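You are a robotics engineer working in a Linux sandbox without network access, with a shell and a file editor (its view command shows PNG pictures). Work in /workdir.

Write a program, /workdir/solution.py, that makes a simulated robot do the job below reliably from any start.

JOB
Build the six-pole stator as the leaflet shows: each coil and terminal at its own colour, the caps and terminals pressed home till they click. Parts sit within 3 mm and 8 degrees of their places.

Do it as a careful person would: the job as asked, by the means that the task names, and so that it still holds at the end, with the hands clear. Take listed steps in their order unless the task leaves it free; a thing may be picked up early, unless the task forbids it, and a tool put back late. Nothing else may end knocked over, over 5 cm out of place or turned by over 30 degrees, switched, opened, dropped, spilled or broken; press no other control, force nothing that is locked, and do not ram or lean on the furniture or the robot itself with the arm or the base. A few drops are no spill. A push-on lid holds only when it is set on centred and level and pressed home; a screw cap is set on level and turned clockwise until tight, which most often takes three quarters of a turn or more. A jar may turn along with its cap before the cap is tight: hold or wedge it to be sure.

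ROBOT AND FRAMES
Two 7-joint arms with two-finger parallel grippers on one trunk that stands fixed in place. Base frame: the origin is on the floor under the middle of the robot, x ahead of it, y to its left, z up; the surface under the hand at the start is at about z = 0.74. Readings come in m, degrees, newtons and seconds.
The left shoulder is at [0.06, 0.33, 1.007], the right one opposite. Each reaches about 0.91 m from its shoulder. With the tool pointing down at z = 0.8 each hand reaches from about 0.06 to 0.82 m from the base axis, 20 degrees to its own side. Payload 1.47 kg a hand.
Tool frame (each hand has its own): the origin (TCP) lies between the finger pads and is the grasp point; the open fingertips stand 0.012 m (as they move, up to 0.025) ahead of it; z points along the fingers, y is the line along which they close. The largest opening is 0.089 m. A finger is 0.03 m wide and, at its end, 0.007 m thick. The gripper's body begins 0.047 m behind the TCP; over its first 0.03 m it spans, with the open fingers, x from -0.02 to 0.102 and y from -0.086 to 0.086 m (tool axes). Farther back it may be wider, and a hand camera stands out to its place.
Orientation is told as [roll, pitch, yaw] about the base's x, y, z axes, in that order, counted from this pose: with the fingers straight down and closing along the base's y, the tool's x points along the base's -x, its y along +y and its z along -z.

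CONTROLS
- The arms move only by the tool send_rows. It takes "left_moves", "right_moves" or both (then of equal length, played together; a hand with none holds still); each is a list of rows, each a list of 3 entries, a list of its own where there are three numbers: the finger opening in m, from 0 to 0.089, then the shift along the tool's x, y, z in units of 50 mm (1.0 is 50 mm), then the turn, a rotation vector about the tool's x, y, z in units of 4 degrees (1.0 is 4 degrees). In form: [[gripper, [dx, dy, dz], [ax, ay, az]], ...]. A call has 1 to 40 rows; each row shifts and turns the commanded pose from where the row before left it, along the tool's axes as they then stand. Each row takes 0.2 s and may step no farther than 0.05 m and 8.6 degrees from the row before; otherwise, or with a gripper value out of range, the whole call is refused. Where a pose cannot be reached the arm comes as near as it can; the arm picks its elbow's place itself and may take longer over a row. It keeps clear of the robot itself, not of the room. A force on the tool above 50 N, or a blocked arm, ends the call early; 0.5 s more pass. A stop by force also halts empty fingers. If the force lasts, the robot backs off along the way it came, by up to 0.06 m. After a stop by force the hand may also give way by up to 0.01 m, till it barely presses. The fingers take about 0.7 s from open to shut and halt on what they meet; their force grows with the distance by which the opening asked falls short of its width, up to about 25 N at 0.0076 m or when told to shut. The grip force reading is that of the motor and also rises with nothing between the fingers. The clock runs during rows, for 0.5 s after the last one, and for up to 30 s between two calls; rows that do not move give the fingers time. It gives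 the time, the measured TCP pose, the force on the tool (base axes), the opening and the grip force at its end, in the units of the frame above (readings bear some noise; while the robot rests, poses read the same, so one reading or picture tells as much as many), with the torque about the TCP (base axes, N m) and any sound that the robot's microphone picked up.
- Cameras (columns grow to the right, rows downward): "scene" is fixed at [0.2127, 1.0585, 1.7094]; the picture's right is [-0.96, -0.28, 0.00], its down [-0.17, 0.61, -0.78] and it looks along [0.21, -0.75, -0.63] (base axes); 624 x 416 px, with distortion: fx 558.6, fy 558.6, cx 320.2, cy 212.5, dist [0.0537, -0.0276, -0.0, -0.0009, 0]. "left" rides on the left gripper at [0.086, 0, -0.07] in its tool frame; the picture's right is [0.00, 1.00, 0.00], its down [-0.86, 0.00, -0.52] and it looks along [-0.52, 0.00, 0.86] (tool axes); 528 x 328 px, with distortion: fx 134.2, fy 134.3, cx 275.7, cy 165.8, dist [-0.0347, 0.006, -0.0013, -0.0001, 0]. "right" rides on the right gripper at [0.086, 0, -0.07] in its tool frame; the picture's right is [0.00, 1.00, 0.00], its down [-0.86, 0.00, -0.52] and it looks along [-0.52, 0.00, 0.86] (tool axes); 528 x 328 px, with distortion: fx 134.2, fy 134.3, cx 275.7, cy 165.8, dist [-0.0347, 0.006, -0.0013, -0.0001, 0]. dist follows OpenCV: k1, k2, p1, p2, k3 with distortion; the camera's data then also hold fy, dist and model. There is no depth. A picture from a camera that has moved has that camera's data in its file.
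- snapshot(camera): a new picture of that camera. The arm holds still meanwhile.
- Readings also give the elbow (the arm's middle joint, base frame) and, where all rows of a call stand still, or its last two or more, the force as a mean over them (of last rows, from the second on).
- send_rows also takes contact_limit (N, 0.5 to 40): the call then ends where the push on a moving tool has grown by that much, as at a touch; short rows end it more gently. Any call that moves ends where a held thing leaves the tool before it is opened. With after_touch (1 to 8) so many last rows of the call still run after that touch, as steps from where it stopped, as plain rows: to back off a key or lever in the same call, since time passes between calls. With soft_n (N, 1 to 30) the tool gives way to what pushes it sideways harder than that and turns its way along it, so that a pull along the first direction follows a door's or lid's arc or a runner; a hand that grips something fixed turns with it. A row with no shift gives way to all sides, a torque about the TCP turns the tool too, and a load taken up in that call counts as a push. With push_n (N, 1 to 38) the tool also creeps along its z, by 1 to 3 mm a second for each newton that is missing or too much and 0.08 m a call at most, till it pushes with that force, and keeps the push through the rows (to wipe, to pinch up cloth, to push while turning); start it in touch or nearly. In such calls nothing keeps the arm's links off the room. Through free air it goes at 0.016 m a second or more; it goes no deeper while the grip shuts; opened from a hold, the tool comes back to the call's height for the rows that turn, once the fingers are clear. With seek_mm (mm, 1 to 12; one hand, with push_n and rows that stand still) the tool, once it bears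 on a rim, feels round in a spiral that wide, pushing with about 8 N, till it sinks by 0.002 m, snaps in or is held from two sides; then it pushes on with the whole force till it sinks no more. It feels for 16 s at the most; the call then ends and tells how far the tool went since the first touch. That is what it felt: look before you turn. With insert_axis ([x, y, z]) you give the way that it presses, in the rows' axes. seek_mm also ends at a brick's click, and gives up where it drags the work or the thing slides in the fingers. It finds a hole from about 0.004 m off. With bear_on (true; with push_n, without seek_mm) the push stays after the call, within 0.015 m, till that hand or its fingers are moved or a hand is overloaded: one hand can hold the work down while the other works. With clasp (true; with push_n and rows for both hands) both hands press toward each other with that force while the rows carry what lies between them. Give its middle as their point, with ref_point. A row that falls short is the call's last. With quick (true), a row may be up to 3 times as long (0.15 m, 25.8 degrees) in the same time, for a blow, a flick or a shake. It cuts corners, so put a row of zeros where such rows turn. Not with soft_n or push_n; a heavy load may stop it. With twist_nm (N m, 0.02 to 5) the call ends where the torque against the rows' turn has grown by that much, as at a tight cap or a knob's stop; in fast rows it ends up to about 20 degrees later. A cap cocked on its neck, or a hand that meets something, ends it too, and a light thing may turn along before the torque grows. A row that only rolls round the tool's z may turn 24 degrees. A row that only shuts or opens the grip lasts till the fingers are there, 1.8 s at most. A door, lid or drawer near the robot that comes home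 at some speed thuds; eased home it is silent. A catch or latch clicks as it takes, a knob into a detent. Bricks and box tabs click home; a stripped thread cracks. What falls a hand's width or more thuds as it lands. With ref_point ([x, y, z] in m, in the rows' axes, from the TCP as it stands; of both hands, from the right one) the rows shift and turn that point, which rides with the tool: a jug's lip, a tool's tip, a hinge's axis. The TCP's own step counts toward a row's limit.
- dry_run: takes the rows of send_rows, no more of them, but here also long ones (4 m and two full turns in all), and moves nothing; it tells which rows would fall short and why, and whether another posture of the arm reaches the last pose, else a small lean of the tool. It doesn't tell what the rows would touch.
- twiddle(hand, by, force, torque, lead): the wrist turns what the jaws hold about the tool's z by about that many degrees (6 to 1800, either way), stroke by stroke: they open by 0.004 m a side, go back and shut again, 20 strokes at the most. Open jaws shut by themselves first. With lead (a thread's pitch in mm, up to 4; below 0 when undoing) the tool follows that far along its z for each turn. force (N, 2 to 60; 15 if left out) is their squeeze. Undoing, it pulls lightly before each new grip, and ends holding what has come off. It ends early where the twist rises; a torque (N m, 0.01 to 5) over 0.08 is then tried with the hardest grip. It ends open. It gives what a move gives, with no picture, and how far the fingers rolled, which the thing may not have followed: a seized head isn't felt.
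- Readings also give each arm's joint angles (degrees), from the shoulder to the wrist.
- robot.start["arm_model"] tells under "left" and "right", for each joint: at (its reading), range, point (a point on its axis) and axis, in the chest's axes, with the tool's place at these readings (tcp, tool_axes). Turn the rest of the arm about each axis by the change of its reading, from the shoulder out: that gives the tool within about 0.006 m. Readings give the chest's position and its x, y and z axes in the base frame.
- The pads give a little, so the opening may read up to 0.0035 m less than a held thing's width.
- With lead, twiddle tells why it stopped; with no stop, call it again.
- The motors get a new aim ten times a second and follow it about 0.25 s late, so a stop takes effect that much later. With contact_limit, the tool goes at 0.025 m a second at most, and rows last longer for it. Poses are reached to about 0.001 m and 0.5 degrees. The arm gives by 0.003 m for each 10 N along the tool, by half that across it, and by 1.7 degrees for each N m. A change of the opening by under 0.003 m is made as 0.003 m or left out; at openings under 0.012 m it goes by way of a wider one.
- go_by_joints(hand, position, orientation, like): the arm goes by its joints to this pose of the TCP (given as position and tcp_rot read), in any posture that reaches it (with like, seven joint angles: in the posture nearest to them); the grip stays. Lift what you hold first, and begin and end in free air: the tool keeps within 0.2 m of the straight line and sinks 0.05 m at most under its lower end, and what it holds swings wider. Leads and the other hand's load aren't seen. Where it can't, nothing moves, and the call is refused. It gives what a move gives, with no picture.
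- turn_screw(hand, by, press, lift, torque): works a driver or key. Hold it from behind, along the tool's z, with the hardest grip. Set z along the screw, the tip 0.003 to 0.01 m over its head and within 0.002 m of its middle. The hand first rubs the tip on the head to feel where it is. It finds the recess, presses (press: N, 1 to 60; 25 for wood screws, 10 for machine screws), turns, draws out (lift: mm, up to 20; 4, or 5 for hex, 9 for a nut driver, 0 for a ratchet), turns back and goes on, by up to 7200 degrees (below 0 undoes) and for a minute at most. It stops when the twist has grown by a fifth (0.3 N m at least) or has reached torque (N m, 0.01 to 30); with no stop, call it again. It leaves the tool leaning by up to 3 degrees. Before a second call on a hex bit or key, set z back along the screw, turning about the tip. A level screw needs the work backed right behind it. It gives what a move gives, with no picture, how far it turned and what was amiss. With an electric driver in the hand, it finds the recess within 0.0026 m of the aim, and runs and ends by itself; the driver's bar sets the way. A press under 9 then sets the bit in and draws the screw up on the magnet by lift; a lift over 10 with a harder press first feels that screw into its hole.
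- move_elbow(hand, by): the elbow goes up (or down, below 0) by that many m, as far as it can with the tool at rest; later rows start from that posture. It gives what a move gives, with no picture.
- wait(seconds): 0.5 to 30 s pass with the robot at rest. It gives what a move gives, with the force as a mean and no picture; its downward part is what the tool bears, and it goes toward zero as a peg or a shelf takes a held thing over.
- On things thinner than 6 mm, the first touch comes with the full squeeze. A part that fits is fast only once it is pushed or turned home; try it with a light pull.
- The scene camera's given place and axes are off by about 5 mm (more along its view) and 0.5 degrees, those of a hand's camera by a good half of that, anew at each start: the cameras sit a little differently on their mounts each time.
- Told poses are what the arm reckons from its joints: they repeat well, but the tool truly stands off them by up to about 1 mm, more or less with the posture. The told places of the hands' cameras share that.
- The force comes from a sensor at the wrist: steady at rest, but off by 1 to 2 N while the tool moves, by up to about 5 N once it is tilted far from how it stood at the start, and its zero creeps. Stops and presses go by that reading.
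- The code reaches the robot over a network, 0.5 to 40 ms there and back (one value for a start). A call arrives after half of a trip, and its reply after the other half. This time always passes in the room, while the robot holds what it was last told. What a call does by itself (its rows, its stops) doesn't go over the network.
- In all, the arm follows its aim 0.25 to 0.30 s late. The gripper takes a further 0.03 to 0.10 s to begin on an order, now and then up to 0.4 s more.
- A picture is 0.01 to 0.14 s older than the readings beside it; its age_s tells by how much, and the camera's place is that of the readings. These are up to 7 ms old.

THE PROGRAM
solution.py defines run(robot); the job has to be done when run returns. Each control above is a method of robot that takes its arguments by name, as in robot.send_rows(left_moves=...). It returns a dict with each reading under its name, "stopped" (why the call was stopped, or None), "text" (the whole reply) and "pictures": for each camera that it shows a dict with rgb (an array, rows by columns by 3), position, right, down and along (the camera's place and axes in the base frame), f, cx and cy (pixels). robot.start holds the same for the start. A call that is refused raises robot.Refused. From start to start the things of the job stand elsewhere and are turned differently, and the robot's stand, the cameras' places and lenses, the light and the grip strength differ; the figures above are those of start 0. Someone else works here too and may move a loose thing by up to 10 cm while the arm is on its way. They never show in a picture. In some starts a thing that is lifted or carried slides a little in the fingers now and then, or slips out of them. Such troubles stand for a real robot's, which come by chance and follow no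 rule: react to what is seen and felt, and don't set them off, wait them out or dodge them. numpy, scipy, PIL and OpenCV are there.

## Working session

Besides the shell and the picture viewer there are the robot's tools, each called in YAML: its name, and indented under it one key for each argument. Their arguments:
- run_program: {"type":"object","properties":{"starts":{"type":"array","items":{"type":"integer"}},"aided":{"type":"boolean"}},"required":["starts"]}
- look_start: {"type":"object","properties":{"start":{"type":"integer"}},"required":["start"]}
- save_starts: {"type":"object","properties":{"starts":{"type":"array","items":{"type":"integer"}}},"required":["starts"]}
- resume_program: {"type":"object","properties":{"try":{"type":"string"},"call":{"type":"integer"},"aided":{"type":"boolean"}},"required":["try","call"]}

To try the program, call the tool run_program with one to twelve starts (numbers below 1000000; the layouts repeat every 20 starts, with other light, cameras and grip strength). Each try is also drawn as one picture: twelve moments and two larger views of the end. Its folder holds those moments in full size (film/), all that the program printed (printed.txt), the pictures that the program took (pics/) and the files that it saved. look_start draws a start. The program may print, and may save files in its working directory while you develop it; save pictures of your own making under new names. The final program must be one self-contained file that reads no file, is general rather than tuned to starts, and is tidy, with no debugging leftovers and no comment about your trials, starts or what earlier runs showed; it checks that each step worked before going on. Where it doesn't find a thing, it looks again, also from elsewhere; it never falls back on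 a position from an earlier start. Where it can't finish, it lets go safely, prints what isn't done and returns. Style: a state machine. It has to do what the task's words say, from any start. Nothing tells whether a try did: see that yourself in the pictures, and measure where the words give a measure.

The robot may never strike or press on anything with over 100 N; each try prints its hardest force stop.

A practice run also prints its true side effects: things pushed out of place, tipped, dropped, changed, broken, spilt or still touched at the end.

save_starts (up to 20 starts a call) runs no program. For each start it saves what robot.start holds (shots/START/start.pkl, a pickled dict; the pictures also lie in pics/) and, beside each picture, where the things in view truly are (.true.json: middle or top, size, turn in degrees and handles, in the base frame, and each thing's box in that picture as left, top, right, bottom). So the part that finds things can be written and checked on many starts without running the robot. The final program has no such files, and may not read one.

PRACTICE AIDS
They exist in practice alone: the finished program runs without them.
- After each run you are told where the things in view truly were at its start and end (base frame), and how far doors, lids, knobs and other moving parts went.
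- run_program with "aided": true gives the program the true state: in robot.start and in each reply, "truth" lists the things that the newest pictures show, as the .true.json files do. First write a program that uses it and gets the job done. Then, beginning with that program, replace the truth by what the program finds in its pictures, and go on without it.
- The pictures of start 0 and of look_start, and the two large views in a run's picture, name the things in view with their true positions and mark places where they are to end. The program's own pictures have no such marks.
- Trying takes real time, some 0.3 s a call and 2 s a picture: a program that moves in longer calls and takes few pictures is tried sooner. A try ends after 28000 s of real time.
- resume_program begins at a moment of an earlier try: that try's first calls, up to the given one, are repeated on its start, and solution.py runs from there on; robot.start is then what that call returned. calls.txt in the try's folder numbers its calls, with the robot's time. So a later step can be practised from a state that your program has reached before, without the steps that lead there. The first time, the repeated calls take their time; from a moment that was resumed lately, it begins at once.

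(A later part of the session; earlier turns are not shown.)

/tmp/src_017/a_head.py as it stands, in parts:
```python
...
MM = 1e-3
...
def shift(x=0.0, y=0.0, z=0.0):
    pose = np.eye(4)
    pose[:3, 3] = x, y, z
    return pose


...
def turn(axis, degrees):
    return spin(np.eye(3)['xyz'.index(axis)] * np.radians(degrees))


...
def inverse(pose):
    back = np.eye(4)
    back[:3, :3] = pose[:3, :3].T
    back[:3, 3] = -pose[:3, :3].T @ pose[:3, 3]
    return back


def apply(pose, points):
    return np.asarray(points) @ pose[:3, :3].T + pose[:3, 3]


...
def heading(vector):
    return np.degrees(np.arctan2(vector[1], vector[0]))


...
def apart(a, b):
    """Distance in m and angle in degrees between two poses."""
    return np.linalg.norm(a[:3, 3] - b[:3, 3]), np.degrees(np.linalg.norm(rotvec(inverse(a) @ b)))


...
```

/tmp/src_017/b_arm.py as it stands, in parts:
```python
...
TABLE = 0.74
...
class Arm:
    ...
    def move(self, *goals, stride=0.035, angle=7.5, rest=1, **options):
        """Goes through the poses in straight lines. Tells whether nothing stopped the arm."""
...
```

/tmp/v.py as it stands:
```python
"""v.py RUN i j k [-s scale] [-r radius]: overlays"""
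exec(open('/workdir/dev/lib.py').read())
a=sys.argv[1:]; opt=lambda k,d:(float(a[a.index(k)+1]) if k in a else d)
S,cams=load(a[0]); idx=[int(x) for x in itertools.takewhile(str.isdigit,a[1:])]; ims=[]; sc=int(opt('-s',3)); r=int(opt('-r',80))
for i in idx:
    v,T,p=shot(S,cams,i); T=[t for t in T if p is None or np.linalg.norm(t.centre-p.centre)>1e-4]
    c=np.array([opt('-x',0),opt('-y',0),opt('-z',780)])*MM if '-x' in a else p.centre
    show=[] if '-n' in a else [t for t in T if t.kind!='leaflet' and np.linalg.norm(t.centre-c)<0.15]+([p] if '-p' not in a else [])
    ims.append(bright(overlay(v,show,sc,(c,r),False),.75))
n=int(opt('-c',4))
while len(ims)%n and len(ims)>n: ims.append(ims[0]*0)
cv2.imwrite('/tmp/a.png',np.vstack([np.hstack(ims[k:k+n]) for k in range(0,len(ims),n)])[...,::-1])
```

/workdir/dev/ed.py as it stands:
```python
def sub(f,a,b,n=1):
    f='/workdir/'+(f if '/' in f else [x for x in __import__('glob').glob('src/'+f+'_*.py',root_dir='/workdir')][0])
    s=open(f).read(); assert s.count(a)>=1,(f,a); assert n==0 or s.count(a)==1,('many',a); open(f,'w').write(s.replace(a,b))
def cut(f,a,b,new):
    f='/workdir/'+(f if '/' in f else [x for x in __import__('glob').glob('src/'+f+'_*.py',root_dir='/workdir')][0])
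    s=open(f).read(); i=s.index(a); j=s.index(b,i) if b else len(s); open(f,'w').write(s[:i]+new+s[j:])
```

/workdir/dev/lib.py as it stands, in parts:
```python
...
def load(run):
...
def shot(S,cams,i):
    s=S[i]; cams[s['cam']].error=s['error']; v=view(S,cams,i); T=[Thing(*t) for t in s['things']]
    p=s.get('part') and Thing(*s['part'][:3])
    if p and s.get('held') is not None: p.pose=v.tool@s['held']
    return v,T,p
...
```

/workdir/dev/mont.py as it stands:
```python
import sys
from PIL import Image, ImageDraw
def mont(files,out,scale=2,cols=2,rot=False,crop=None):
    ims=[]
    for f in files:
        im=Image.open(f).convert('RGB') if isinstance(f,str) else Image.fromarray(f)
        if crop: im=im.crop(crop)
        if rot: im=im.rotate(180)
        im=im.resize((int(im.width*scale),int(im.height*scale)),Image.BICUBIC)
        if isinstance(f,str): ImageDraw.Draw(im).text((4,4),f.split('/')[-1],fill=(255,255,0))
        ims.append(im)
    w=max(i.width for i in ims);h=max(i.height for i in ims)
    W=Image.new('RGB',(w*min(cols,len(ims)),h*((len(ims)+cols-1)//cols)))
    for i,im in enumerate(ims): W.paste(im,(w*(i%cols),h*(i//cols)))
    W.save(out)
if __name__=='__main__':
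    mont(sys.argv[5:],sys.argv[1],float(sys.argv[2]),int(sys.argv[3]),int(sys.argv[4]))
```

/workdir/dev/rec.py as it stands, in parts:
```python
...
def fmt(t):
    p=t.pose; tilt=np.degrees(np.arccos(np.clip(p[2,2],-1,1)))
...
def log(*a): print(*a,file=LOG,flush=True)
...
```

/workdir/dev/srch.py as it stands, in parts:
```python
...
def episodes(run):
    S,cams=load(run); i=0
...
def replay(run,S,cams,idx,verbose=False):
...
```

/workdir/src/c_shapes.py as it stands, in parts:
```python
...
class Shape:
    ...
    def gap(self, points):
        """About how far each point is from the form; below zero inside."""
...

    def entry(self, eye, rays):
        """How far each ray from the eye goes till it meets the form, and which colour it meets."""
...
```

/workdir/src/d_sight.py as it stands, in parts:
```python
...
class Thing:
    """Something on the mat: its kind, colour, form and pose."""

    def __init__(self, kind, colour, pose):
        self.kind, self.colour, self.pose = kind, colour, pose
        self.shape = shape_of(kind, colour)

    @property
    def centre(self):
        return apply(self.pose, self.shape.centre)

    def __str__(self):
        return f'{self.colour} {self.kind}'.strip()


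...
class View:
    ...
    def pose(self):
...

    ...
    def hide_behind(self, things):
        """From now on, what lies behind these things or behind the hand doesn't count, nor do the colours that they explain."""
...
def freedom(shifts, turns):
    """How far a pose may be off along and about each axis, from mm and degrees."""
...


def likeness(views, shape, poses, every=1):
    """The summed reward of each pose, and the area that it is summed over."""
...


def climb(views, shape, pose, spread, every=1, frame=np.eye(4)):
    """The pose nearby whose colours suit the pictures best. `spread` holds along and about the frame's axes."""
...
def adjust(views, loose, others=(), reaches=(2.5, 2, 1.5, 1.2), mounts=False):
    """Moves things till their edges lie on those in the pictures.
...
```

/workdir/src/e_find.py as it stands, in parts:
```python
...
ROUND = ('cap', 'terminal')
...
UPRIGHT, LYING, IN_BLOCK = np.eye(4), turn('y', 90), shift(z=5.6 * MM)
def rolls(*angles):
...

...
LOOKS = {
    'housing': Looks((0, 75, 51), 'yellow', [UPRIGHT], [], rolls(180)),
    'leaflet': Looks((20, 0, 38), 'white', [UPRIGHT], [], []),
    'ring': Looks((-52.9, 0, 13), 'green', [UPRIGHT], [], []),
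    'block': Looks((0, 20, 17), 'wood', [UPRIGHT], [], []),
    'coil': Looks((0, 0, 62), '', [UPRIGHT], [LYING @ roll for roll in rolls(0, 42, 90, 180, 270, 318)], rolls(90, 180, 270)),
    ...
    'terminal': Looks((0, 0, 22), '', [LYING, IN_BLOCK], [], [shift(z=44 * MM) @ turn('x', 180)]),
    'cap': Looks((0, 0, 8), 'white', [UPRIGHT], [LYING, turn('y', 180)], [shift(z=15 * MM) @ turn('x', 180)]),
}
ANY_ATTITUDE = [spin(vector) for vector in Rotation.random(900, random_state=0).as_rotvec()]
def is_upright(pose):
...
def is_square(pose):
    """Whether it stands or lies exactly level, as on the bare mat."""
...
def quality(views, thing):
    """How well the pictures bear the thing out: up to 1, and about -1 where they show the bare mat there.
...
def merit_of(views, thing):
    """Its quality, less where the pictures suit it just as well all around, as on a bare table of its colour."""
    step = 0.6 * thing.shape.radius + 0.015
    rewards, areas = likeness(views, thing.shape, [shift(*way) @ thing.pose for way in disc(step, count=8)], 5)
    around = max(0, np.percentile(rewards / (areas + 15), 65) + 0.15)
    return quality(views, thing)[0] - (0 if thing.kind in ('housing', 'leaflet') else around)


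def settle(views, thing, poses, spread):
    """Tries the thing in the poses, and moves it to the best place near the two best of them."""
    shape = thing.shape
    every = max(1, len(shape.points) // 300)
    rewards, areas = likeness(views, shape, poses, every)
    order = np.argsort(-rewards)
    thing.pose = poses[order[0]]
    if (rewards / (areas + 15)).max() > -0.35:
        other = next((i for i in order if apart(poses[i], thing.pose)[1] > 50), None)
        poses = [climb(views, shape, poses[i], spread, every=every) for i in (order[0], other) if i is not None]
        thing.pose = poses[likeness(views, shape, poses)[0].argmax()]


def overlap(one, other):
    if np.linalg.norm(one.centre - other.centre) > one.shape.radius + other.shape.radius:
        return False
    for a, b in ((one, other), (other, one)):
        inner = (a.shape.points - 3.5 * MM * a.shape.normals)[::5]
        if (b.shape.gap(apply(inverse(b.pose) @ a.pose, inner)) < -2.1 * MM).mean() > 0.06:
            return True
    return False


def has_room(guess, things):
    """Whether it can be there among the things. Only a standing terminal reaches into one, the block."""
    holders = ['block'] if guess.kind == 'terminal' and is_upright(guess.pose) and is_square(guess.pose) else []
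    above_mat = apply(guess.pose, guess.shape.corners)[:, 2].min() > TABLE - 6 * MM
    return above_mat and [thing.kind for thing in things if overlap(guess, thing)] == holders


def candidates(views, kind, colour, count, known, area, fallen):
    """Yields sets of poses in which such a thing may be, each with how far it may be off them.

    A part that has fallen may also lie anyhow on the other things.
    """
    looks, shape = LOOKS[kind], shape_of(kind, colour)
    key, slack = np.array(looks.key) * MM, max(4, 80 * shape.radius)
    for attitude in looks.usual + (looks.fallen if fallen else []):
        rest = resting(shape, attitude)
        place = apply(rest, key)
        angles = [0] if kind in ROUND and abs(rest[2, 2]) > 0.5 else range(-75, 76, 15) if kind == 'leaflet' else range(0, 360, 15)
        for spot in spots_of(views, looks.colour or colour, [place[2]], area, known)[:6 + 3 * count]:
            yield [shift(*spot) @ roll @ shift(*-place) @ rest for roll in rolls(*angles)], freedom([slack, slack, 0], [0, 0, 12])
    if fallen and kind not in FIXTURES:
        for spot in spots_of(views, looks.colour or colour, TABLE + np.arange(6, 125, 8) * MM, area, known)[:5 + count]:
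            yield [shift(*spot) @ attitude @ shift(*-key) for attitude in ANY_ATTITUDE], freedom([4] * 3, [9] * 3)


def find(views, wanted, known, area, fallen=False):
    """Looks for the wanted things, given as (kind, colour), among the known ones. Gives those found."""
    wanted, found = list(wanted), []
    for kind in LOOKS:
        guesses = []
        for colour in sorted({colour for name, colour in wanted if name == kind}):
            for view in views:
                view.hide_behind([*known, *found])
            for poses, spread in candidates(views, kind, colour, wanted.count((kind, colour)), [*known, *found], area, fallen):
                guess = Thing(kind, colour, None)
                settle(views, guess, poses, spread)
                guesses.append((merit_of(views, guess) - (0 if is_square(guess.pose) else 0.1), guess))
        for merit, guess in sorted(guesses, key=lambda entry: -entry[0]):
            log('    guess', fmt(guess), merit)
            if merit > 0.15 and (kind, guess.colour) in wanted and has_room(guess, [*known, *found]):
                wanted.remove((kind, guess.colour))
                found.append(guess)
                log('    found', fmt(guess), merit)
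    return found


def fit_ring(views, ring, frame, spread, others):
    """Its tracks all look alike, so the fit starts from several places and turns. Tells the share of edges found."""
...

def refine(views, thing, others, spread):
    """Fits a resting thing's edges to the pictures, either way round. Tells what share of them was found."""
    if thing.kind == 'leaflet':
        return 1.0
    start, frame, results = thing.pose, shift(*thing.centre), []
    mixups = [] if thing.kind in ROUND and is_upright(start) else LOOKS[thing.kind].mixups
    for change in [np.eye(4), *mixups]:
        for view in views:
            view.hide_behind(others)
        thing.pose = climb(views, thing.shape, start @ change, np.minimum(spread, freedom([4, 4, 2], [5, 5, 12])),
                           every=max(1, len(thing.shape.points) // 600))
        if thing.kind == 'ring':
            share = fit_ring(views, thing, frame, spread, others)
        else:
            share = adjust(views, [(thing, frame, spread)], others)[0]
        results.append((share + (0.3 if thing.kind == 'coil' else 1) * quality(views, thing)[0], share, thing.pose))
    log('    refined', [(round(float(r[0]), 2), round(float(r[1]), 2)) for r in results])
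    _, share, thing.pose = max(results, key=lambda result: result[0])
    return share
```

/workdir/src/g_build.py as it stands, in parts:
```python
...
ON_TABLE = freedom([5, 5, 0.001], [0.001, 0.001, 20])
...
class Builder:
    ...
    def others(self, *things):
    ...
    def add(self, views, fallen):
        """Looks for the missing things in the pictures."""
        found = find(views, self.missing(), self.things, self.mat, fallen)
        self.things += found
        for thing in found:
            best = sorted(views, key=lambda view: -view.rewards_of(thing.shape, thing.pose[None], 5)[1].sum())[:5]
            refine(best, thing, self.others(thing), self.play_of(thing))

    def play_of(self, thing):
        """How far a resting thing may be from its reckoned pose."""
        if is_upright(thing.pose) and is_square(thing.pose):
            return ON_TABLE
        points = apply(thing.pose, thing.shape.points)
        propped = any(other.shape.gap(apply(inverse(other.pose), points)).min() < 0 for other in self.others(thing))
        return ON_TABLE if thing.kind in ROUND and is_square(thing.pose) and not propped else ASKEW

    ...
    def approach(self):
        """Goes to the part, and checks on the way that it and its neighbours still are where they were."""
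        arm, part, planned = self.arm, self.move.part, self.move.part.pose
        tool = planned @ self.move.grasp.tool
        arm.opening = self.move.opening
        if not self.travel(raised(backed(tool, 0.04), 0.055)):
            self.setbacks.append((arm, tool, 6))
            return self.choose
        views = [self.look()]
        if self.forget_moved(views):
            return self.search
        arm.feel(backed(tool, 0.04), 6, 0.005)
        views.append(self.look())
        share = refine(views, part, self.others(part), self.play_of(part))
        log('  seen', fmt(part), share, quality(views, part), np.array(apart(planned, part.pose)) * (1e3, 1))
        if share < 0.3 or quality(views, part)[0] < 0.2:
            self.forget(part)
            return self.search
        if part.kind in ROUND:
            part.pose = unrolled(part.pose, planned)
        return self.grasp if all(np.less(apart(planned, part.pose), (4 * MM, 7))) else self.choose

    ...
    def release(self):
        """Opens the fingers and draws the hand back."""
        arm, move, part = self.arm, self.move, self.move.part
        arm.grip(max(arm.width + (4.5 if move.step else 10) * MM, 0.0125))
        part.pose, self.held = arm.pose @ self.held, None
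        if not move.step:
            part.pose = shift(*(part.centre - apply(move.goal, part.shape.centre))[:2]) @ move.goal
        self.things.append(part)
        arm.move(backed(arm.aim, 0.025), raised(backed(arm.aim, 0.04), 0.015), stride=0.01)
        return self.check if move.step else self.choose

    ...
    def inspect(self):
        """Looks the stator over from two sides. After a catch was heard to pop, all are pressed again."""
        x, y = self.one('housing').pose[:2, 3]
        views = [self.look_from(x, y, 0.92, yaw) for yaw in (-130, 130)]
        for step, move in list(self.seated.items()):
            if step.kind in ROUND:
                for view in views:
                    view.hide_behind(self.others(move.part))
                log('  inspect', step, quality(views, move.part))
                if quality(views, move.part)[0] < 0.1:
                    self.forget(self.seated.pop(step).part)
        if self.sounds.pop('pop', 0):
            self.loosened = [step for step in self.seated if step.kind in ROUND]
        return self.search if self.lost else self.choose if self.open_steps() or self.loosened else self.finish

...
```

View /tmp/a.png

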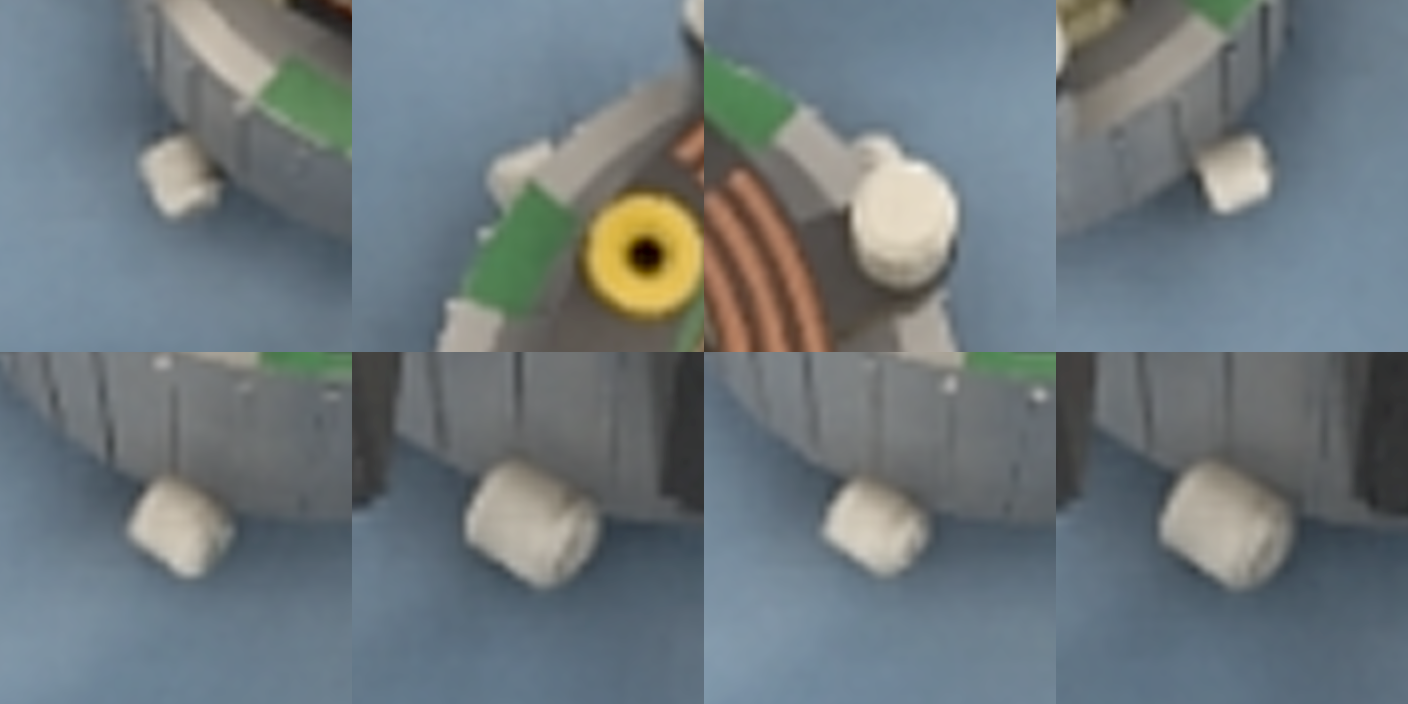

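```bash
cd /workdir; cat > /tmp/t36.py <<'EOF'
exec(open('/workdir/dev/lib.py').read())
def attitudes(run,idx,c):
    S,cams=load(run); V=[shot(S,cams,i) for i in idx]; views=[v[0] for v in V]; T=V[-1][1]
    if c is None: c=V[-1][2].centre
    T=[t for t in T if np.linalg.norm(t.centre-c)>0.008]; cap=Thing('cap','',None); R=[]
    for name,att in [('up',UPRIGHT),('down',turn('y',180))]+[(f'ly{a}',turn('z',a)@LYING) for a in range(0,360,45)]:
        for v in views: v.hide_behind(T)
        p=shift(c[0],c[1],TABLE+7.5*MM)@att@shift(z=-7.5*MM)
        cap.pose=climb(views,cap.shape,p,freedom([3,3,0],[0,0,12]))
        sh=adjust(views,[(cap,shift(*cap.centre),ON_TABLE)],T)[0]
        R.append((sh+quality(views,cap)[0],f'{name}:{sh:.2f}/{quality(views,cap)[0]:.2f}'+(f'@{heading(cap.pose[:3,2]):.0f}' if name[0]=='l' else '')))
    print(run,idx,' '.join(r[1] for r in sorted(R,reverse=True)[:6]))
if __name__=='__main__':
    c=np.array([405,87,748])*MM
    for idx in ([241,242,243,244],[253,254,255,256],[257,258],[263,264],[253,254,255,256,257,258]): attitudes('017_start105',idx,c)
    for run in ('016_start64','016_start67','016_start70','016_start79','017_start109'):
        S,_=load(run); I=[i for i,s in enumerate(S) if s['tag']=='approach' and s['part'][0]=='cap' and S[i-1]['tag']!='approach' and S[i+1]['tag']=='approach']
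        for i in I[:3]: attitudes(run,[i,i+1],None)
EOF
python3 /tmp/t36.py
```

```text
017_start105 [241, 242, 243, 244] ly225:0.73/0.81@-155 ly180:0.72/0.81@-155 ly0:0.68/0.75@20 ly45:0.64/0.74@21 ly90:0.53/0.83@108 up:0.48/0.83
017_start105 [253, 254, 255, 256] ly225:0.77/0.82@-156 ly180:0.77/0.82@-156 ly45:0.67/0.75@22 ly90:0.58/0.83@106 ly0:0.63/0.75@21 up:0.45/0.87
017_start105 [257, 258] ly225:0.75/0.76@-154 ly180:0.75/0.76@-155 ly0:0.70/0.64@23 ly45:0.68/0.63@24 ly270:0.54/0.58@-81 up:0.52/0.58
017_start105 [263, 264] ly225:0.83/0.81@-153 ly180:0.80/0.81@-153 ly0:0.71/0.66@25 ly45:0.69/0.65@25 ly315:0.58/0.59@-75 ly270:0.57/0.59@-79
017_start105 [253, 254, 255, 256, 257, 258] ly180:0.75/0.78@-155 ly225:0.75/0.78@-155 ly0:0.69/0.68@23 ly45:0.69/0.68@23 ly270:0.56/0.61@-75 ly90:0.43/0.72@101
016_start67 [123, 124] up:0.79/0.97 down:0.93/0.71 ly90:0.79/0.77@93 ly45:0.74/0.76@89 ly135:0.74/0.75@98 ly315:0.54/0.95@-86
016_start67 [128, 129] up:0.71/0.97 down:0.78/0.71 ly90:0.71/0.76@96 ly135:0.64/0.75@106 ly315:0.44/0.95@-81 ly45:0.68/0.71@75
016_start67 [133, 134] up:0.72/0.97 down:0.92/0.71 ly90:0.75/0.77@64 ly45:0.75/0.77@60 ly270:0.55/0.97@-115 ly225:0.53/0.97@-118
016_start70 [87, 88] up:0.86/0.79 down:0.89/0.56 ly180:0.74/0.68@-161 ly225:0.71/0.67@-160 ly90:0.51/0.85@112 ly135:0.47/0.83@113
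016_start70 [92, 93] up:0.85/0.63 ly180:0.73/0.57@-164 down:0.84/0.44 ly135:0.71/0.55@179 ly90:0.50/0.74@106 ly225:0.67/0.51@-142
016_start70 [97, 98] up:0.81/0.62 ly180:0.75/0.55@-174 ly135:0.74/0.54@180 down:0.86/0.42 ly90:0.44/0.74@99 ly0:0.52/0.58@6
017_start109 [150, 151] up:0.71/0.86 ly45:0.78/0.71@74 ly90:0.76/0.71@74 down:0.84/0.62 ly180:0.46/0.95@166 ly225:0.55/0.83@-106
017_start109 [155, 156] up:0.81/0.97 down:0.93/0.71 ly45:0.79/0.76@31 ly0:0.78/0.76@30 ly225:0.57/0.95@-149 ly180:0.54/0.95@-150
017_start109 [167, 168] up:0.71/0.96 down:0.86/0.68 ly45:0.75/0.75@24 ly135:0.51/0.92@120 ly180:0.48/0.91@-158 ly270:0.45/0.93@-65
```

```bash
cd /workdir; python3 - <<'EOF'
exec(open('/workdir/dev/ed.py').read())
sub('d','''    """Something on the mat: its kind, colour, form and pose."""

    def __init__(self, kind, colour, pose):
        self.kind, self.colour, self.pose = kind, colour, pose
''','''    """Something on the mat: its kind, colour, form and pose. One that was lost keeps the views that found it again."""

    def __init__(self, kind, colour, pose):
        self.kind, self.colour, self.pose, self.views = kind, colour, pose, []
''')
sub('e',"""[LYING, turn('y', 180)], [shift(z=15 * MM) @ turn('x', 180)]),""","""[LYING, turn('y', 180)], []),""")
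cut('e','def settle(','def overlap(','''def settle(views, thing, poses, spread):
    """Tries the thing in the poses, and moves it to the best place near the three best of them that differ."""
    shape, starts = thing.shape, []
    every = max(1, len(shape.points) // 300)
    rewards, areas = likeness(views, shape, poses, every)
    for i in np.argsort(-rewards):
        if len(starts) < 3 and all(apart(poses[i], start)[1] > 50 for start in starts):
            starts.append(poses[i])
    if (rewards / (areas + 15)).max() > -0.35:
        starts = [climb(views, shape, start, spread, every=every) for start in starts]
    thing.pose = starts[likeness(views, shape, starts)[0].argmax()]


def distance_to(thing, others):
    """How near the thing comes to the others."""
    points = apply(thing.pose, thing.shape.points)
    return min((other.shape.gap(apply(inverse(other.pose), points)).min() for other in others), default=np.inf)


''')
cut('e','def has_room(','def candidates(','''def has_room(guess, things):
    """Whether it can rest there among the things. Only a standing terminal reaches into one, the block."""
    holders = ['block'] if guess.kind == 'terminal' and is_upright(guess.pose) and is_square(guess.pose) else []
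    foot = apply(guess.pose, guess.shape.corners)[:, 2].min() - TABLE
    borne = foot < 6 * MM or distance_to(guess, things) < 5 * MM
    return foot > -6 * MM and borne and [thing.kind for thing in things if overlap(guess, thing)] == holders


''')
sub('e',"""            yield [shift(*spot) @ attitude @ shift(*-key) for attitude in ANY_ATTITUDE], freedom([4] * 3, [9] * 3)
""","""            for attitudes in ([roll @ attitude for attitude in looks.usual + looks.fallen for roll in rolls(*range(0, 360, 15))], ANY_ATTITUDE):
                yield [shift(*spot) @ attitude @ shift(*-key) for attitude in attitudes], freedom([4] * 3, [9] * 3)
""")
sub('e',"""                guesses.append((merit_of(views, guess) - (0 if is_square(guess.pose) else 0.1), guess))
        for merit, guess in sorted(guesses, key=lambda entry: -entry[0]):
            log('    guess', fmt(guess), merit)
            if merit > 0.15 and""","""                merit, area = merit_of(views, guess)
                merit -= 0 if is_square(guess.pose) else 0.1
                guesses.append((merit * area ** (0.25 if fallen else 0), merit, guess))
        for _, merit, guess in sorted(guesses, key=lambda entry: -entry[0]):
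            if merit > 0.15 and""")
sub('e','''    """Its quality, less where the pictures suit it just as well all around, as on a bare table of its colour."""
''','''    """Its quality and area; less quality where the pictures suit it all around, as on a bare table of its colour."""
''')
sub('e',"""    return quality(views, thing)[0] - (0 if thing.kind in ('housing', 'leaflet') else around)
""","""    return np.subtract(quality(views, thing), (0 if thing.kind in ('housing', 'leaflet') else around, 0))
""")
cut('e','def refine(',None,'''def lookalikes(thing):
    """Its pose, and others in which it would look much the same. A cap looks alike from all sides."""
    looks, middle = LOOKS[thing.kind], thing.shape.centre
    if thing.kind == 'cap' and thing.views:
        attitudes = [UPRIGHT, turn('y', 180), *(roll @ LYING for roll in rolls(*range(0, 360, 45)))]
        return [thing.pose] + [shift(*thing.centre) @ attitude @ shift(*-middle) for attitude in attitudes]
    return [thing.pose] + [thing.pose @ change for change in looks.mixups if thing.kind not in ROUND or not is_upright(thing.pose)]


def refine(views, thing, others, spread):
    """Fits a resting thing's edges to the pictures, either way round. Tells what share of them was found."""
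    if thing.kind == 'leaflet':
        return 1.0
    frame, results = shift(*thing.centre), []
    for start in lookalikes(thing):
        for view in views:
            view.hide_behind(others)
        thing.pose = climb(views, thing.shape, start, np.minimum(spread, freedom([4, 4, 2], [5, 5, 12])),
                           every=max(1, len(thing.shape.points) // 600))
        if thing.kind == 'ring':
            share = fit_ring(views, thing, frame, spread, others)
        else:
            share = adjust(views, [(thing, frame, spread)], others)[0]
        score = share + (0.3 if thing.kind == 'coil' else 1) * quality(views, thing)[0] + 0.08 * is_upright(thing.pose)
        results.append((score, share, thing.pose))
    log('    refined', [(round(float(r[0]), 2), round(float(r[1]), 2)) for r in results])
    _, share, thing.pose = max(results, key=lambda result: result[0])
    return share
''')
sub('g',"""            refine(best, thing, self.others(thing), self.play_of(thing))
""","""            thing.views = best if fallen else []
            refine(best, thing, self.others(thing), self.play_of(thing))
""")
sub('g',"""        points = apply(thing.pose, thing.shape.points)
        propped = any(other.shape.gap(apply(inverse(other.pose), points)).min() < 0 for other in self.others(thing))
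""","""        propped = distance_to(thing, self.others(thing)) < 0
""")
sub('g',"share = refine(views, part, self.others(part), self.play_of(part))","share = refine(views + part.views, part, self.others(part), self.play_of(part))")
sub('g',"""        part.pose, self.held = arm.pose @ self.held, None
        if not move.step:""","""        part.pose, part.views, self.held = arm.pose @ self.held, [], None
        if not move.step:""")
sub('g',"if quality(views, move.part)[0] < 0.1:","if quality(views, move.part)[0] < 0:")
EOF
(timeout 570 python3 dev/srch.py 017_start100 017_start109 > /tmp/s_a1.txt 2>&1 &) ; timeout 570 python3 dev/srch.py 017_start105 > /tmp/s_b1.txt 2>&1; sleep 5; cat /tmp/s_a1.txt /tmp/s_b1.txt | cut -c1-170 | paste - - | sed 's/017_start//; s/missing//; s/  */ /g'
```

```text
100 27 ['yellow coil'] 4s	 yellow coil 711.5 25.2 15.9 yaw -145.8 tilt 89.3 c [740. 43. 756.] z 739-774 q0.60 | off 0.9 [740. 774.] yaw -56.0
100 45 ['green coil'] 4s	 green coil 548.7 150.8 19.0 yaw -148.7 tilt 89.9 c [578. 168. 758.] z 739-776 q0.78 | off 0.7 [740. 777.] yaw -149.0
100 63 ['green coil'] 3s	 green coil 509.1 1.6 51.4 yaw 135.7 tilt 0.2 c [508. 3. 825.] z 791-859 q0.44 | off 0.6 [791. 859.] yaw 135.0
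100 86 ['green coil'] 5s	 green coil 511.3 0.3 51.9 yaw 136.4 tilt 2.2 c [509. 2. 826.] z 791-860 q0.62 | off 1.8 [791. 859.] yaw 135.0
100 91 ['green coil'] 5s	 green coil 509.5 1.7 51.9 yaw 135.5 tilt 0.2 c [509. 3. 826.] z 792-860 q0.53 | off 1.1 [791. 859.] yaw 135.0
100 98 ['wedge'] 5s	 wedge 538.4 90.3 0.0 yaw -48.5 tilt 0.0 c [538. 91. 774.] z 740-808 q0.91 | off 1.0 [740. 807.] yaw -48.0
109 22 ['yellow coil'] 3s	 yellow coil 405.5 9.4 22.5 yaw -165.1 tilt 82.0 c [438. 18. 766.] z 744-786 q0.51 | off 6.6 [735. 793.] yaw -23.0
109 64 ['red coil'] 4s	 red coil 486.0 236.7 0.0 yaw -3.5 tilt 0.0 c [487. 237. 774.] z 740-808 q0.67 | off 0.6 [740. 808.] yaw -3.0
109 76 ['red coil'] 5s	 red coil 327.2 261.6 17.8 yaw 20.2 tilt 91.3 c [295. 251. 757.] z 740-775 q0.55 | off 1.2 [740. 774.] yaw 111.0
109 94 ['wedge'] 4s	 wedge 280.1 -13.6 0.0 yaw -95.8 tilt 0.0 c [280. -13. 774.] z 740-808 q0.86 | off 1.0 [740. 807.] yaw -96.0
109 121 ['wedge'] 4s	 wedge 422.3 164.5 0.0 yaw -41.6 tilt 0.0 c [422. 165. 774.] z 740-808 q0.92 | off 1.5 [740. 807.] yaw -42.0
109 138 ['ring'] 4s	 ring 448.5 -117.3 25.8 yaw 3.0 tilt 23.8 c [ 461. -119. 771.] z 741-808 q0.77 | off 0.7 [723. 816.] yaw -90.0
109 158 ['cap'] 3s	 cap 220.0 301.8 0.0 yaw -30.1 tilt 0.0 c [220. 302. 748.] z 740-755 q0.65 | off 332.7 [736. 762.] yaw -136.0
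109 163 ['cap'] 3s	 cap 192.6 -418.0 0.0 yaw 12.8 tilt 0.0 c [ 193. -418. 748.] z 740-755 q0.45 | off 132.4 [740. 755.] yaw -77.0
109 174 ['cap'] 2s	 cap 196.3 -122.0 7.5 yaw 84.4 tilt 90.0 c [ 196. -129. 748.] z 740-755 q0.38 | off 265.2 [736. 762.] yaw -136.0
109 180 ['cap'] 3s	 cap 193.2 -299.2 0.1 yaw -35.8 tilt 0.0 c [ 193. -299. 748.] z 740-755 q0.49 | off 392.0 [736. 762.] yaw -136.0
109 185 ['cap'] 3s	 cap 192.5 -133.6 0.1 yaw -39.4 tilt 0.0 c [ 193. -134. 748.] z 740-755 q0.78 | off 270.1 [736. 762.] yaw -136.0
109 190 ['cap'] 2s	 cap 194.1 -170.3 0.0 yaw -10.7 tilt 0.0 c [ 194. -170. 748.] z 740-755 q0.44 | off 292.4 [736. 762.] yaw -136.0
109 196 ['cap'] 2s	 cap 196.7 117.1 7.5 yaw 85.9 tilt 90.0 c [196. 110. 748.] z 740-755 q0.25 | off 213.7 [824. 839.] yaw 36.0
105 32 ['green coil'] 6s	 green coil 444.0 222.0 16.1 yaw 0.8 tilt 90.1 c [410. 221. 758.] z 739-776 q0.78 | off 0.7 [740. 777.] yaw 177.0
105 47 ['green coil'] 3s	 green coil 387.2 98.5 16.0 yaw -105.3 tilt 90.2 c [395. 132. 756.] z 739-773 q0.60 | off 1.3 [740. 774.] yaw 164.0
105 54 ['green coil'] 5s	 green coil 354.7 65.0 16.0 yaw -153.7 tilt 90.7 c [386. 79. 756.] z 738-773 q0.57 | off 1.5 [740. 774.] yaw -63.0
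105 72 ['red coil'] 5s	 red coil 527.6 253.7 16.5 yaw 28.0 tilt 92.1 c [497. 239. 755.] z 737-774 q0.61 | off 1.7 [740. 774.] yaw 119.0
105 87 ['red coil'] 6s	 red coil 465.2 200.1 -0.0 yaw 34.1 tilt 0.0 c [466. 201. 774.] z 740-808 q0.59 | off 0.7 [740. 808.] yaw 34.0
105 99 ['wedge'] 5s	 wedge 534.8 23.9 58.6 yaw 9.4 tilt 56.7 c [506. 19. 816.] z 789-842 q0.97 | off 1.4 [787. 842.] yaw 14.0
105 109 ['wedge'] 5s	 wedge 534.8 23.7 58.3 yaw 8.7 tilt 57.0 c [506. 19. 816.] z 789-841 q0.97 | off 1.1 [787. 842.] yaw 14.0
105 149 ['wedge'] 5s	 wedge 380.3 30.4 52.2 yaw -129.5 tilt 89.0 c [401. 57. 794.] z 778-803 q0.89 | off 7.3 [783. 816.] yaw 140.0
105 170 ['wedge'] 5s	 wedge 405.3 18.8 51.9 yaw -168.4 tilt 0.7 c [406. 19. 826.] z 792-860 q0.89 | off 0.7 [791. 859.] yaw -168.0
105 204 ['wedge'] 5s	 wedge 443.7 125.0 8.6 yaw -88.5 tilt 89.1 c [442. 159. 749.] z 739-765 q0.95 | off 1.0 [731. 765.] yaw 1.0
105 210 ['wedge'] 5s	 wedge 448.4 123.2 8.6 yaw -83.0 tilt 89.0 c [443. 157. 749.] z 739-765 q0.95 | off 1.2 [731. 765.] yaw 7.0
105 224 ['ring'] 6s	 ring 538.5 -270.9 -0.0 yaw 13.0 tilt 0.0 c [ 549. -268. 747.] z 740-754 q0.72 | off 0.6 [740. 754.] yaw -77.0
105 241 ['cap'] 2s	 cap 411.1 88.3 7.5 yaw 24.1 tilt 90.0 c [404. 85. 748.] z 740-755 q0.81 | off 2.0 [738. 756.] yaw 115.0
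105 253 ['cap'] 3s	 cap 411.2 88.4 7.5 yaw 23.1 tilt 90.0 c [404. 85. 748.] z 740-755 q0.82 | off 1.8 [738. 756.] yaw 115.0
105 259 ['cap'] 2s	 cap 405.1 88.3 0.0 yaw 0.0 tilt 0.0 c [405. 88. 748.] z 740-755 q0.79 | off 1.7 [738. 756.] yaw 117.0
105 265 ['cap'] 2s	 cap 412.6 92.7 7.5 yaw 29.9 tilt 90.0 c [406. 89. 748.] z 740-755 q0.73 | off 1.0 [738. 756.] yaw 117.0
```

```bash
cd /workdir; cat > /tmp/t37.py <<'EOF'
exec(open('/workdir/dev/srch.py').read().split("if __name__")[0])
def log(*a):
    if a[0].strip() in('refined','found'): print('      ',*a)
for run,first in (('017_start109',150),('017_start105',255)):
    for S,cams,idx in episodes(run):
        if idx[0]>first: b,_=replay(run,S,cams,idx)
    print(b.mat.ravel()*1e3)
EOF
python3 /tmp/t37.py | cut -c1-200 | grep -v missing; python3 /tmp/v.py 017_start109 158 159 160 161 -x 220 -y 302 -z 748 -r 50 -s 3 -n -p
```

```text
           found cap                216.1   304.5   7.5 yaw   90.8 tilt  90.0 0.43980438473532774
           refined [(0.9, 0.24), (1.0, 0.27), (0.73, 0.19), (0.75, 0.1), (0.91, 0.38), (0.89, 0.36), (0.76, 0.24), (0.78, 0.26), (0.93, 0.27), (0.91, 0.26), (0.76, 0.11)]
   cap                220.0   301.8   0.0 yaw  -30.1 tilt   0.0 c [220. 302. 748.] z 740-755 q0.65 | off 332.7 [736. 762.] yaw -136.0
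           found cap                192.6  -433.6   0.0 yaw   12.3 tilt   0.0 0.4109426295785933
           refined [(0.68, 0.16), (0.67, 0.15), (0.59, 0.22), (0.57, 0.22), (0.58, 0.13), (0.63, 0.16), (0.66, 0.18), (0.43, 0.12), (0.54, 0.16), (0.51, 0.14), (0.62, 0.24)]
   cap                192.6  -418.0   0.0 yaw   12.8 tilt   0.0 c [ 193. -418.  748.] z 740-755 q0.45 | off 132.4 [740. 755.] yaw -77.0
           found cap                195.4  -120.5   7.5 yaw   91.1 tilt  90.0 0.40088531864296456
           refined [(0.77, 0.39), (0.7, 0.28), (0.57, 0.31), (0.53, 0.23), (0.63, 0.36), (0.64, 0.37), (0.61, 0.39), (0.59, 0.36), (0.76, 0.39), (0.77, 0.39), (0.76, 0.38)]
   cap                196.3  -122.0   7.5 yaw   84.4 tilt  90.0 c [ 196. -129.  748.] z 740-755 q0.38 | off 265.2 [736. 762.] yaw -136.0
           found cap                191.7  -304.3   0.0 yaw  -22.2 tilt   0.0 0.19678363728863424
           refined [(0.72, 0.15), (0.72, 0.15), (0.51, 0.18), (0.64, 0.14), (0.61, 0.13), (0.65, 0.14), (0.65, 0.14), (0.61, 0.19), (0.55, 0.16), (0.5, 0.15), (0.53, 0.14)]
   cap                193.2  -299.2   0.1 yaw  -35.8 tilt   0.0 c [ 193. -299.  748.] z 740-755 q0.49 | off 392.0 [736. 762.] yaw -136.0
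           found cap                191.4  -131.8   0.0 yaw  -33.9 tilt   0.0 0.6059362581973055
           refined [(1.05, 0.21), (1.04, 0.21), (0.8, 0.28), (1.01, 0.27), (0.94, 0.28), (0.88, 0.26), (0.78, 0.16), (0.93, 0.25), (0.86, 0.16), (1.02, 0.24), (0.96, 0.2)]
   cap                192.5  -133.6   0.1 yaw  -39.4 tilt   0.0 c [ 193. -134.  748.] z 740-755 q0.78 | off 270.1 [736. 762.] yaw -136.0
           found cap                193.6  -175.0   0.0 yaw   28.7 tilt   0.0 0.33047007876245815
           refined [(0.71, 0.17), (0.72, 0.21), (0.56, 0.26), (0.54, 0.17), (0.62, 0.18), (0.59, 0.18), (0.64, 0.2), (0.53, 0.15), (0.53, 0.23), (0.6, 0.17), (0.57, 0.17)]
   cap                194.1  -170.3   0.0 yaw  -10.7 tilt   0.0 c [ 194. -170.  748.] z 740-755 q0.44 | off 292.4 [736. 762.] yaw -136.0
           found cap                195.4   116.4   7.5 yaw   94.0 tilt  90.0 0.28076222453917693
           refined [(0.57, 0.32), (0.54, 0.22), (0.38, 0.22), (0.31, 0.18), (0.49, 0.31), (0.51, 0.33), (0.46, 0.34), (0.47, 0.34), (0.52, 0.26), (0.54, 0.3), (0.55, 0.29)]
   cap                196.7   117.1   7.5 yaw   85.9 tilt  90.0 c [196. 110. 748.] z 740-755 q0.25 | off 213.7 [824. 839.] yaw 36.0
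[ 196. -568.  888.  604.]
           found cap                404.5    87.5   0.0 yaw    4.3 tilt   0.0 0.8328018636595133
           refined [(1.39, 0.52), (1.41, 0.55), (1.1, 0.54), (1.37, 0.69), (1.33, 0.62), (1.28, 0.47), (1.25, 0.48), (1.41, 0.66), (1.41, 0.66), (1.35, 0.67), (1.25, 0.54)]
   cap                405.1    88.3   0.0 yaw    0.0 tilt   0.0 c [405.  88. 748.] z 740-755 q0.79 | off 1.7 [738. 756.] yaw 117.0
           found cap                405.3    89.8   0.0 yaw   17.5 tilt   0.0 0.8106134516837518
           refined [(1.36, 0.48), (1.37, 0.47), (1.13, 0.59), (1.35, 0.65), (1.34, 0.64), (1.2, 0.48), (1.23, 0.49), (1.44, 0.72), (1.44, 0.72), (1.22, 0.54), (1.27, 0.58)]
   cap                412.6    92.7   7.5 yaw   29.9 tilt  90.0 c [406.  89. 748.] z 740-755 q0.73 | off 1.0 [738. 756.] yaw 117.0
[ 248. -568.  940.  604.]
```

View /tmp/a.png

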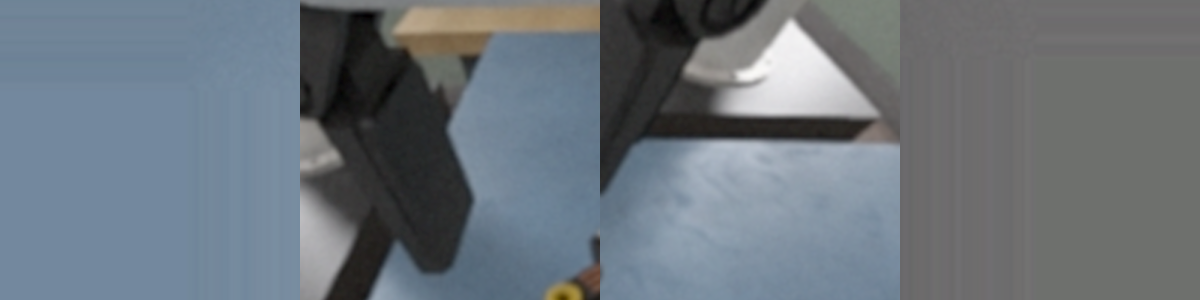

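```bash
cd /workdir; python3 - <<'EOF'
exec(open('/workdir/dev/ed.py').read())
sub('e',"+ 0.08 * is_upright(thing.pose)","+ 0.03 * is_upright(thing.pose)")
sub('g',"""            refine(best, thing, self.others(thing), self.play_of(thing))
""","""            share = refine(best, thing, self.others(thing), self.play_of(thing))
            log('    added', fmt(thing), round(share, 2))
            if fallen and share < (0.42 if thing.kind == 'cap' else 0.2):
                self.things.remove(thing)
""")
EOF
cat > /tmp/t37.py <<'EOF'
exec(open('/workdir/dev/srch.py').read().split("if __name__")[0])
def log(*a):
    if a[0].strip() in('added',): print('SHARE',a[1][:16],a[1][-10:],a[2])
for run in sys.argv[1:]:
    for S,cams,idx in episodes(run): b,_=replay(run,S,cams,idx)
EOF
(timeout 570 python3 /tmp/t37.py 017_start100 017_start109 016_start64 > /tmp/s_a1.txt 2>&1 &) ; timeout 570 python3 /tmp/t37.py 017_start105 016_start67 016_start68 016_start70 016_start71 016_start79 > /tmp/s_b1.txt 2>&1; sleep 5; cat /tmp/s_a1.txt /tmp/s_b1.txt | grep SHARE | sed 's/SHARE//; s/  */ /g' | sort | awk '{printf "%s;", $0}'; echo; grep -A1 016_ /tmp/s_a1.txt /tmp/s_b1.txt -h | grep -v '^--'| paste - - | sed 's/  */ /g' | cut -c1-170
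```

```text
 cap tilt 0.0 0.15; cap tilt 0.0 0.21; cap tilt 0.0 0.27; cap tilt 90.0 0.18; cap tilt 90.0 0.24; cap tilt 90.0 0.32; cap tilt 90.0 0.39; cap tilt 90.0 0.66; cap tilt 90.0 0.72; cap tilt 90.0 0.74; cap tilt 90.0 0.79; green coil tilt 0.0 0.65; green coil tilt 0.0 0.67; green coil tilt 0.0 0.74; green coil tilt 0.2 0.62; green coil tilt 0.2 0.65; green coil tilt 2.2 0.67; green coil tilt 89.9 0.71; green coil tilt 90.1 0.65; green coil tilt 90.2 0.5; green coil tilt 90.3 0.7; green coil tilt 90.4 0.69; green coil tilt 90.7 0.58; red coil tilt 0.0 0.62; red coil tilt 0.0 0.67; red coil tilt 0.0 0.71; red coil tilt 89.7 0.73; red coil tilt 90.0 0.69; red coil tilt 91.3 0.66; red coil tilt 92.1 0.58; ring tilt 0.0 0.69; ring tilt 0.0 0.7; ring tilt 0.0 0.94; ring tilt 23.8 0.84; wedge tilt 0.0 0.76; wedge tilt 0.0 0.78; wedge tilt 0.0 0.83; wedge tilt 0.7 0.54; wedge tilt 56.7 0.47; wedge tilt 57.0 0.47; wedge tilt 89.0 0.4; wedge tilt 89.0 0.75; wedge tilt 89.1 0.73; yellow coil tilt 82.0 0.36; yellow coil tilt 89.3 0.65;
016_start64 42 missing ['red coil'] 2s	 red coil 513.2 275.0 -0.0 yaw 24.9 tilt 0.0 c [515. 276. 774.] z 740-808 q0.59 | off 1.5 [740. 808.] yaw 25.0
016_start64 49 missing ['red coil'] 5s	 red coil 523.3 259.8 16.5 yaw 114.6 tilt 89.7 c [539. 230. 757.] z 739-774 q0.65 | off 1.8 [740. 774.] yaw 25.0
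016_start64 58 missing ['red coil'] 4s	 red coil 522.9 259.9 16.1 yaw 115.0 tilt 90.0 c [539. 230. 756.] z 739-773 q0.62 | off 1.9 [740. 774.] yaw 25.0
016_start67 32 missing ['green coil'] 3s	 green coil 471.3 205.4 -0.0 yaw -149.7 tilt 0.0 c [470. 205. 774.] z 740-808 q0.45 | off 1.6 [740. 808.] yaw -149.0
016_start67 39 missing ['green coil'] 5s	 green coil 470.7 205.2 -0.0 yaw -149.1 tilt 0.0 c [469. 204. 774.] z 740-808 q0.47 | off 1.7 [740. 808.] yaw -149.0
016_start67 96 missing ['ring'] 5s	 ring 418.6 -223.1 -0.0 yaw 0.4 tilt 0.0 c [ 430. -223. 747.] z 740-754 q0.76 | off 0.7 [740. 754.] yaw -90.0
016_start67 105 missing ['ring'] 4s	 ring 419.3 -193.1 0.0 yaw -1.2 tilt 0.0 c [ 430. -193. 747.] z 740-754 q0.76 | off 0.5 [740. 754.] yaw -91.0
016_start79 32 missing ['green coil'] 3s	 green coil 605.9 175.6 16.8 yaw -3.0 tilt 90.3 c [572. 179. 757.] z 739-774 q0.64 | off 1.1 [740. 774.] yaw 87.0
016_start79 39 missing ['green coil'] 2s	 green coil 350.9 218.8 0.0 yaw -45.2 tilt 0.0 c [352. 218. 774.] z 740-808 q0.50 | off 1.0 [740. 808.] yaw -45.0
016_start79 48 missing ['green coil'] 3s	 green coil 606.0 175.5 16.6 yaw -2.8 tilt 90.4 c [572. 179. 756.] z 739-774 q0.65 | off 1.3 [740. 774.] yaw 87.0
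```

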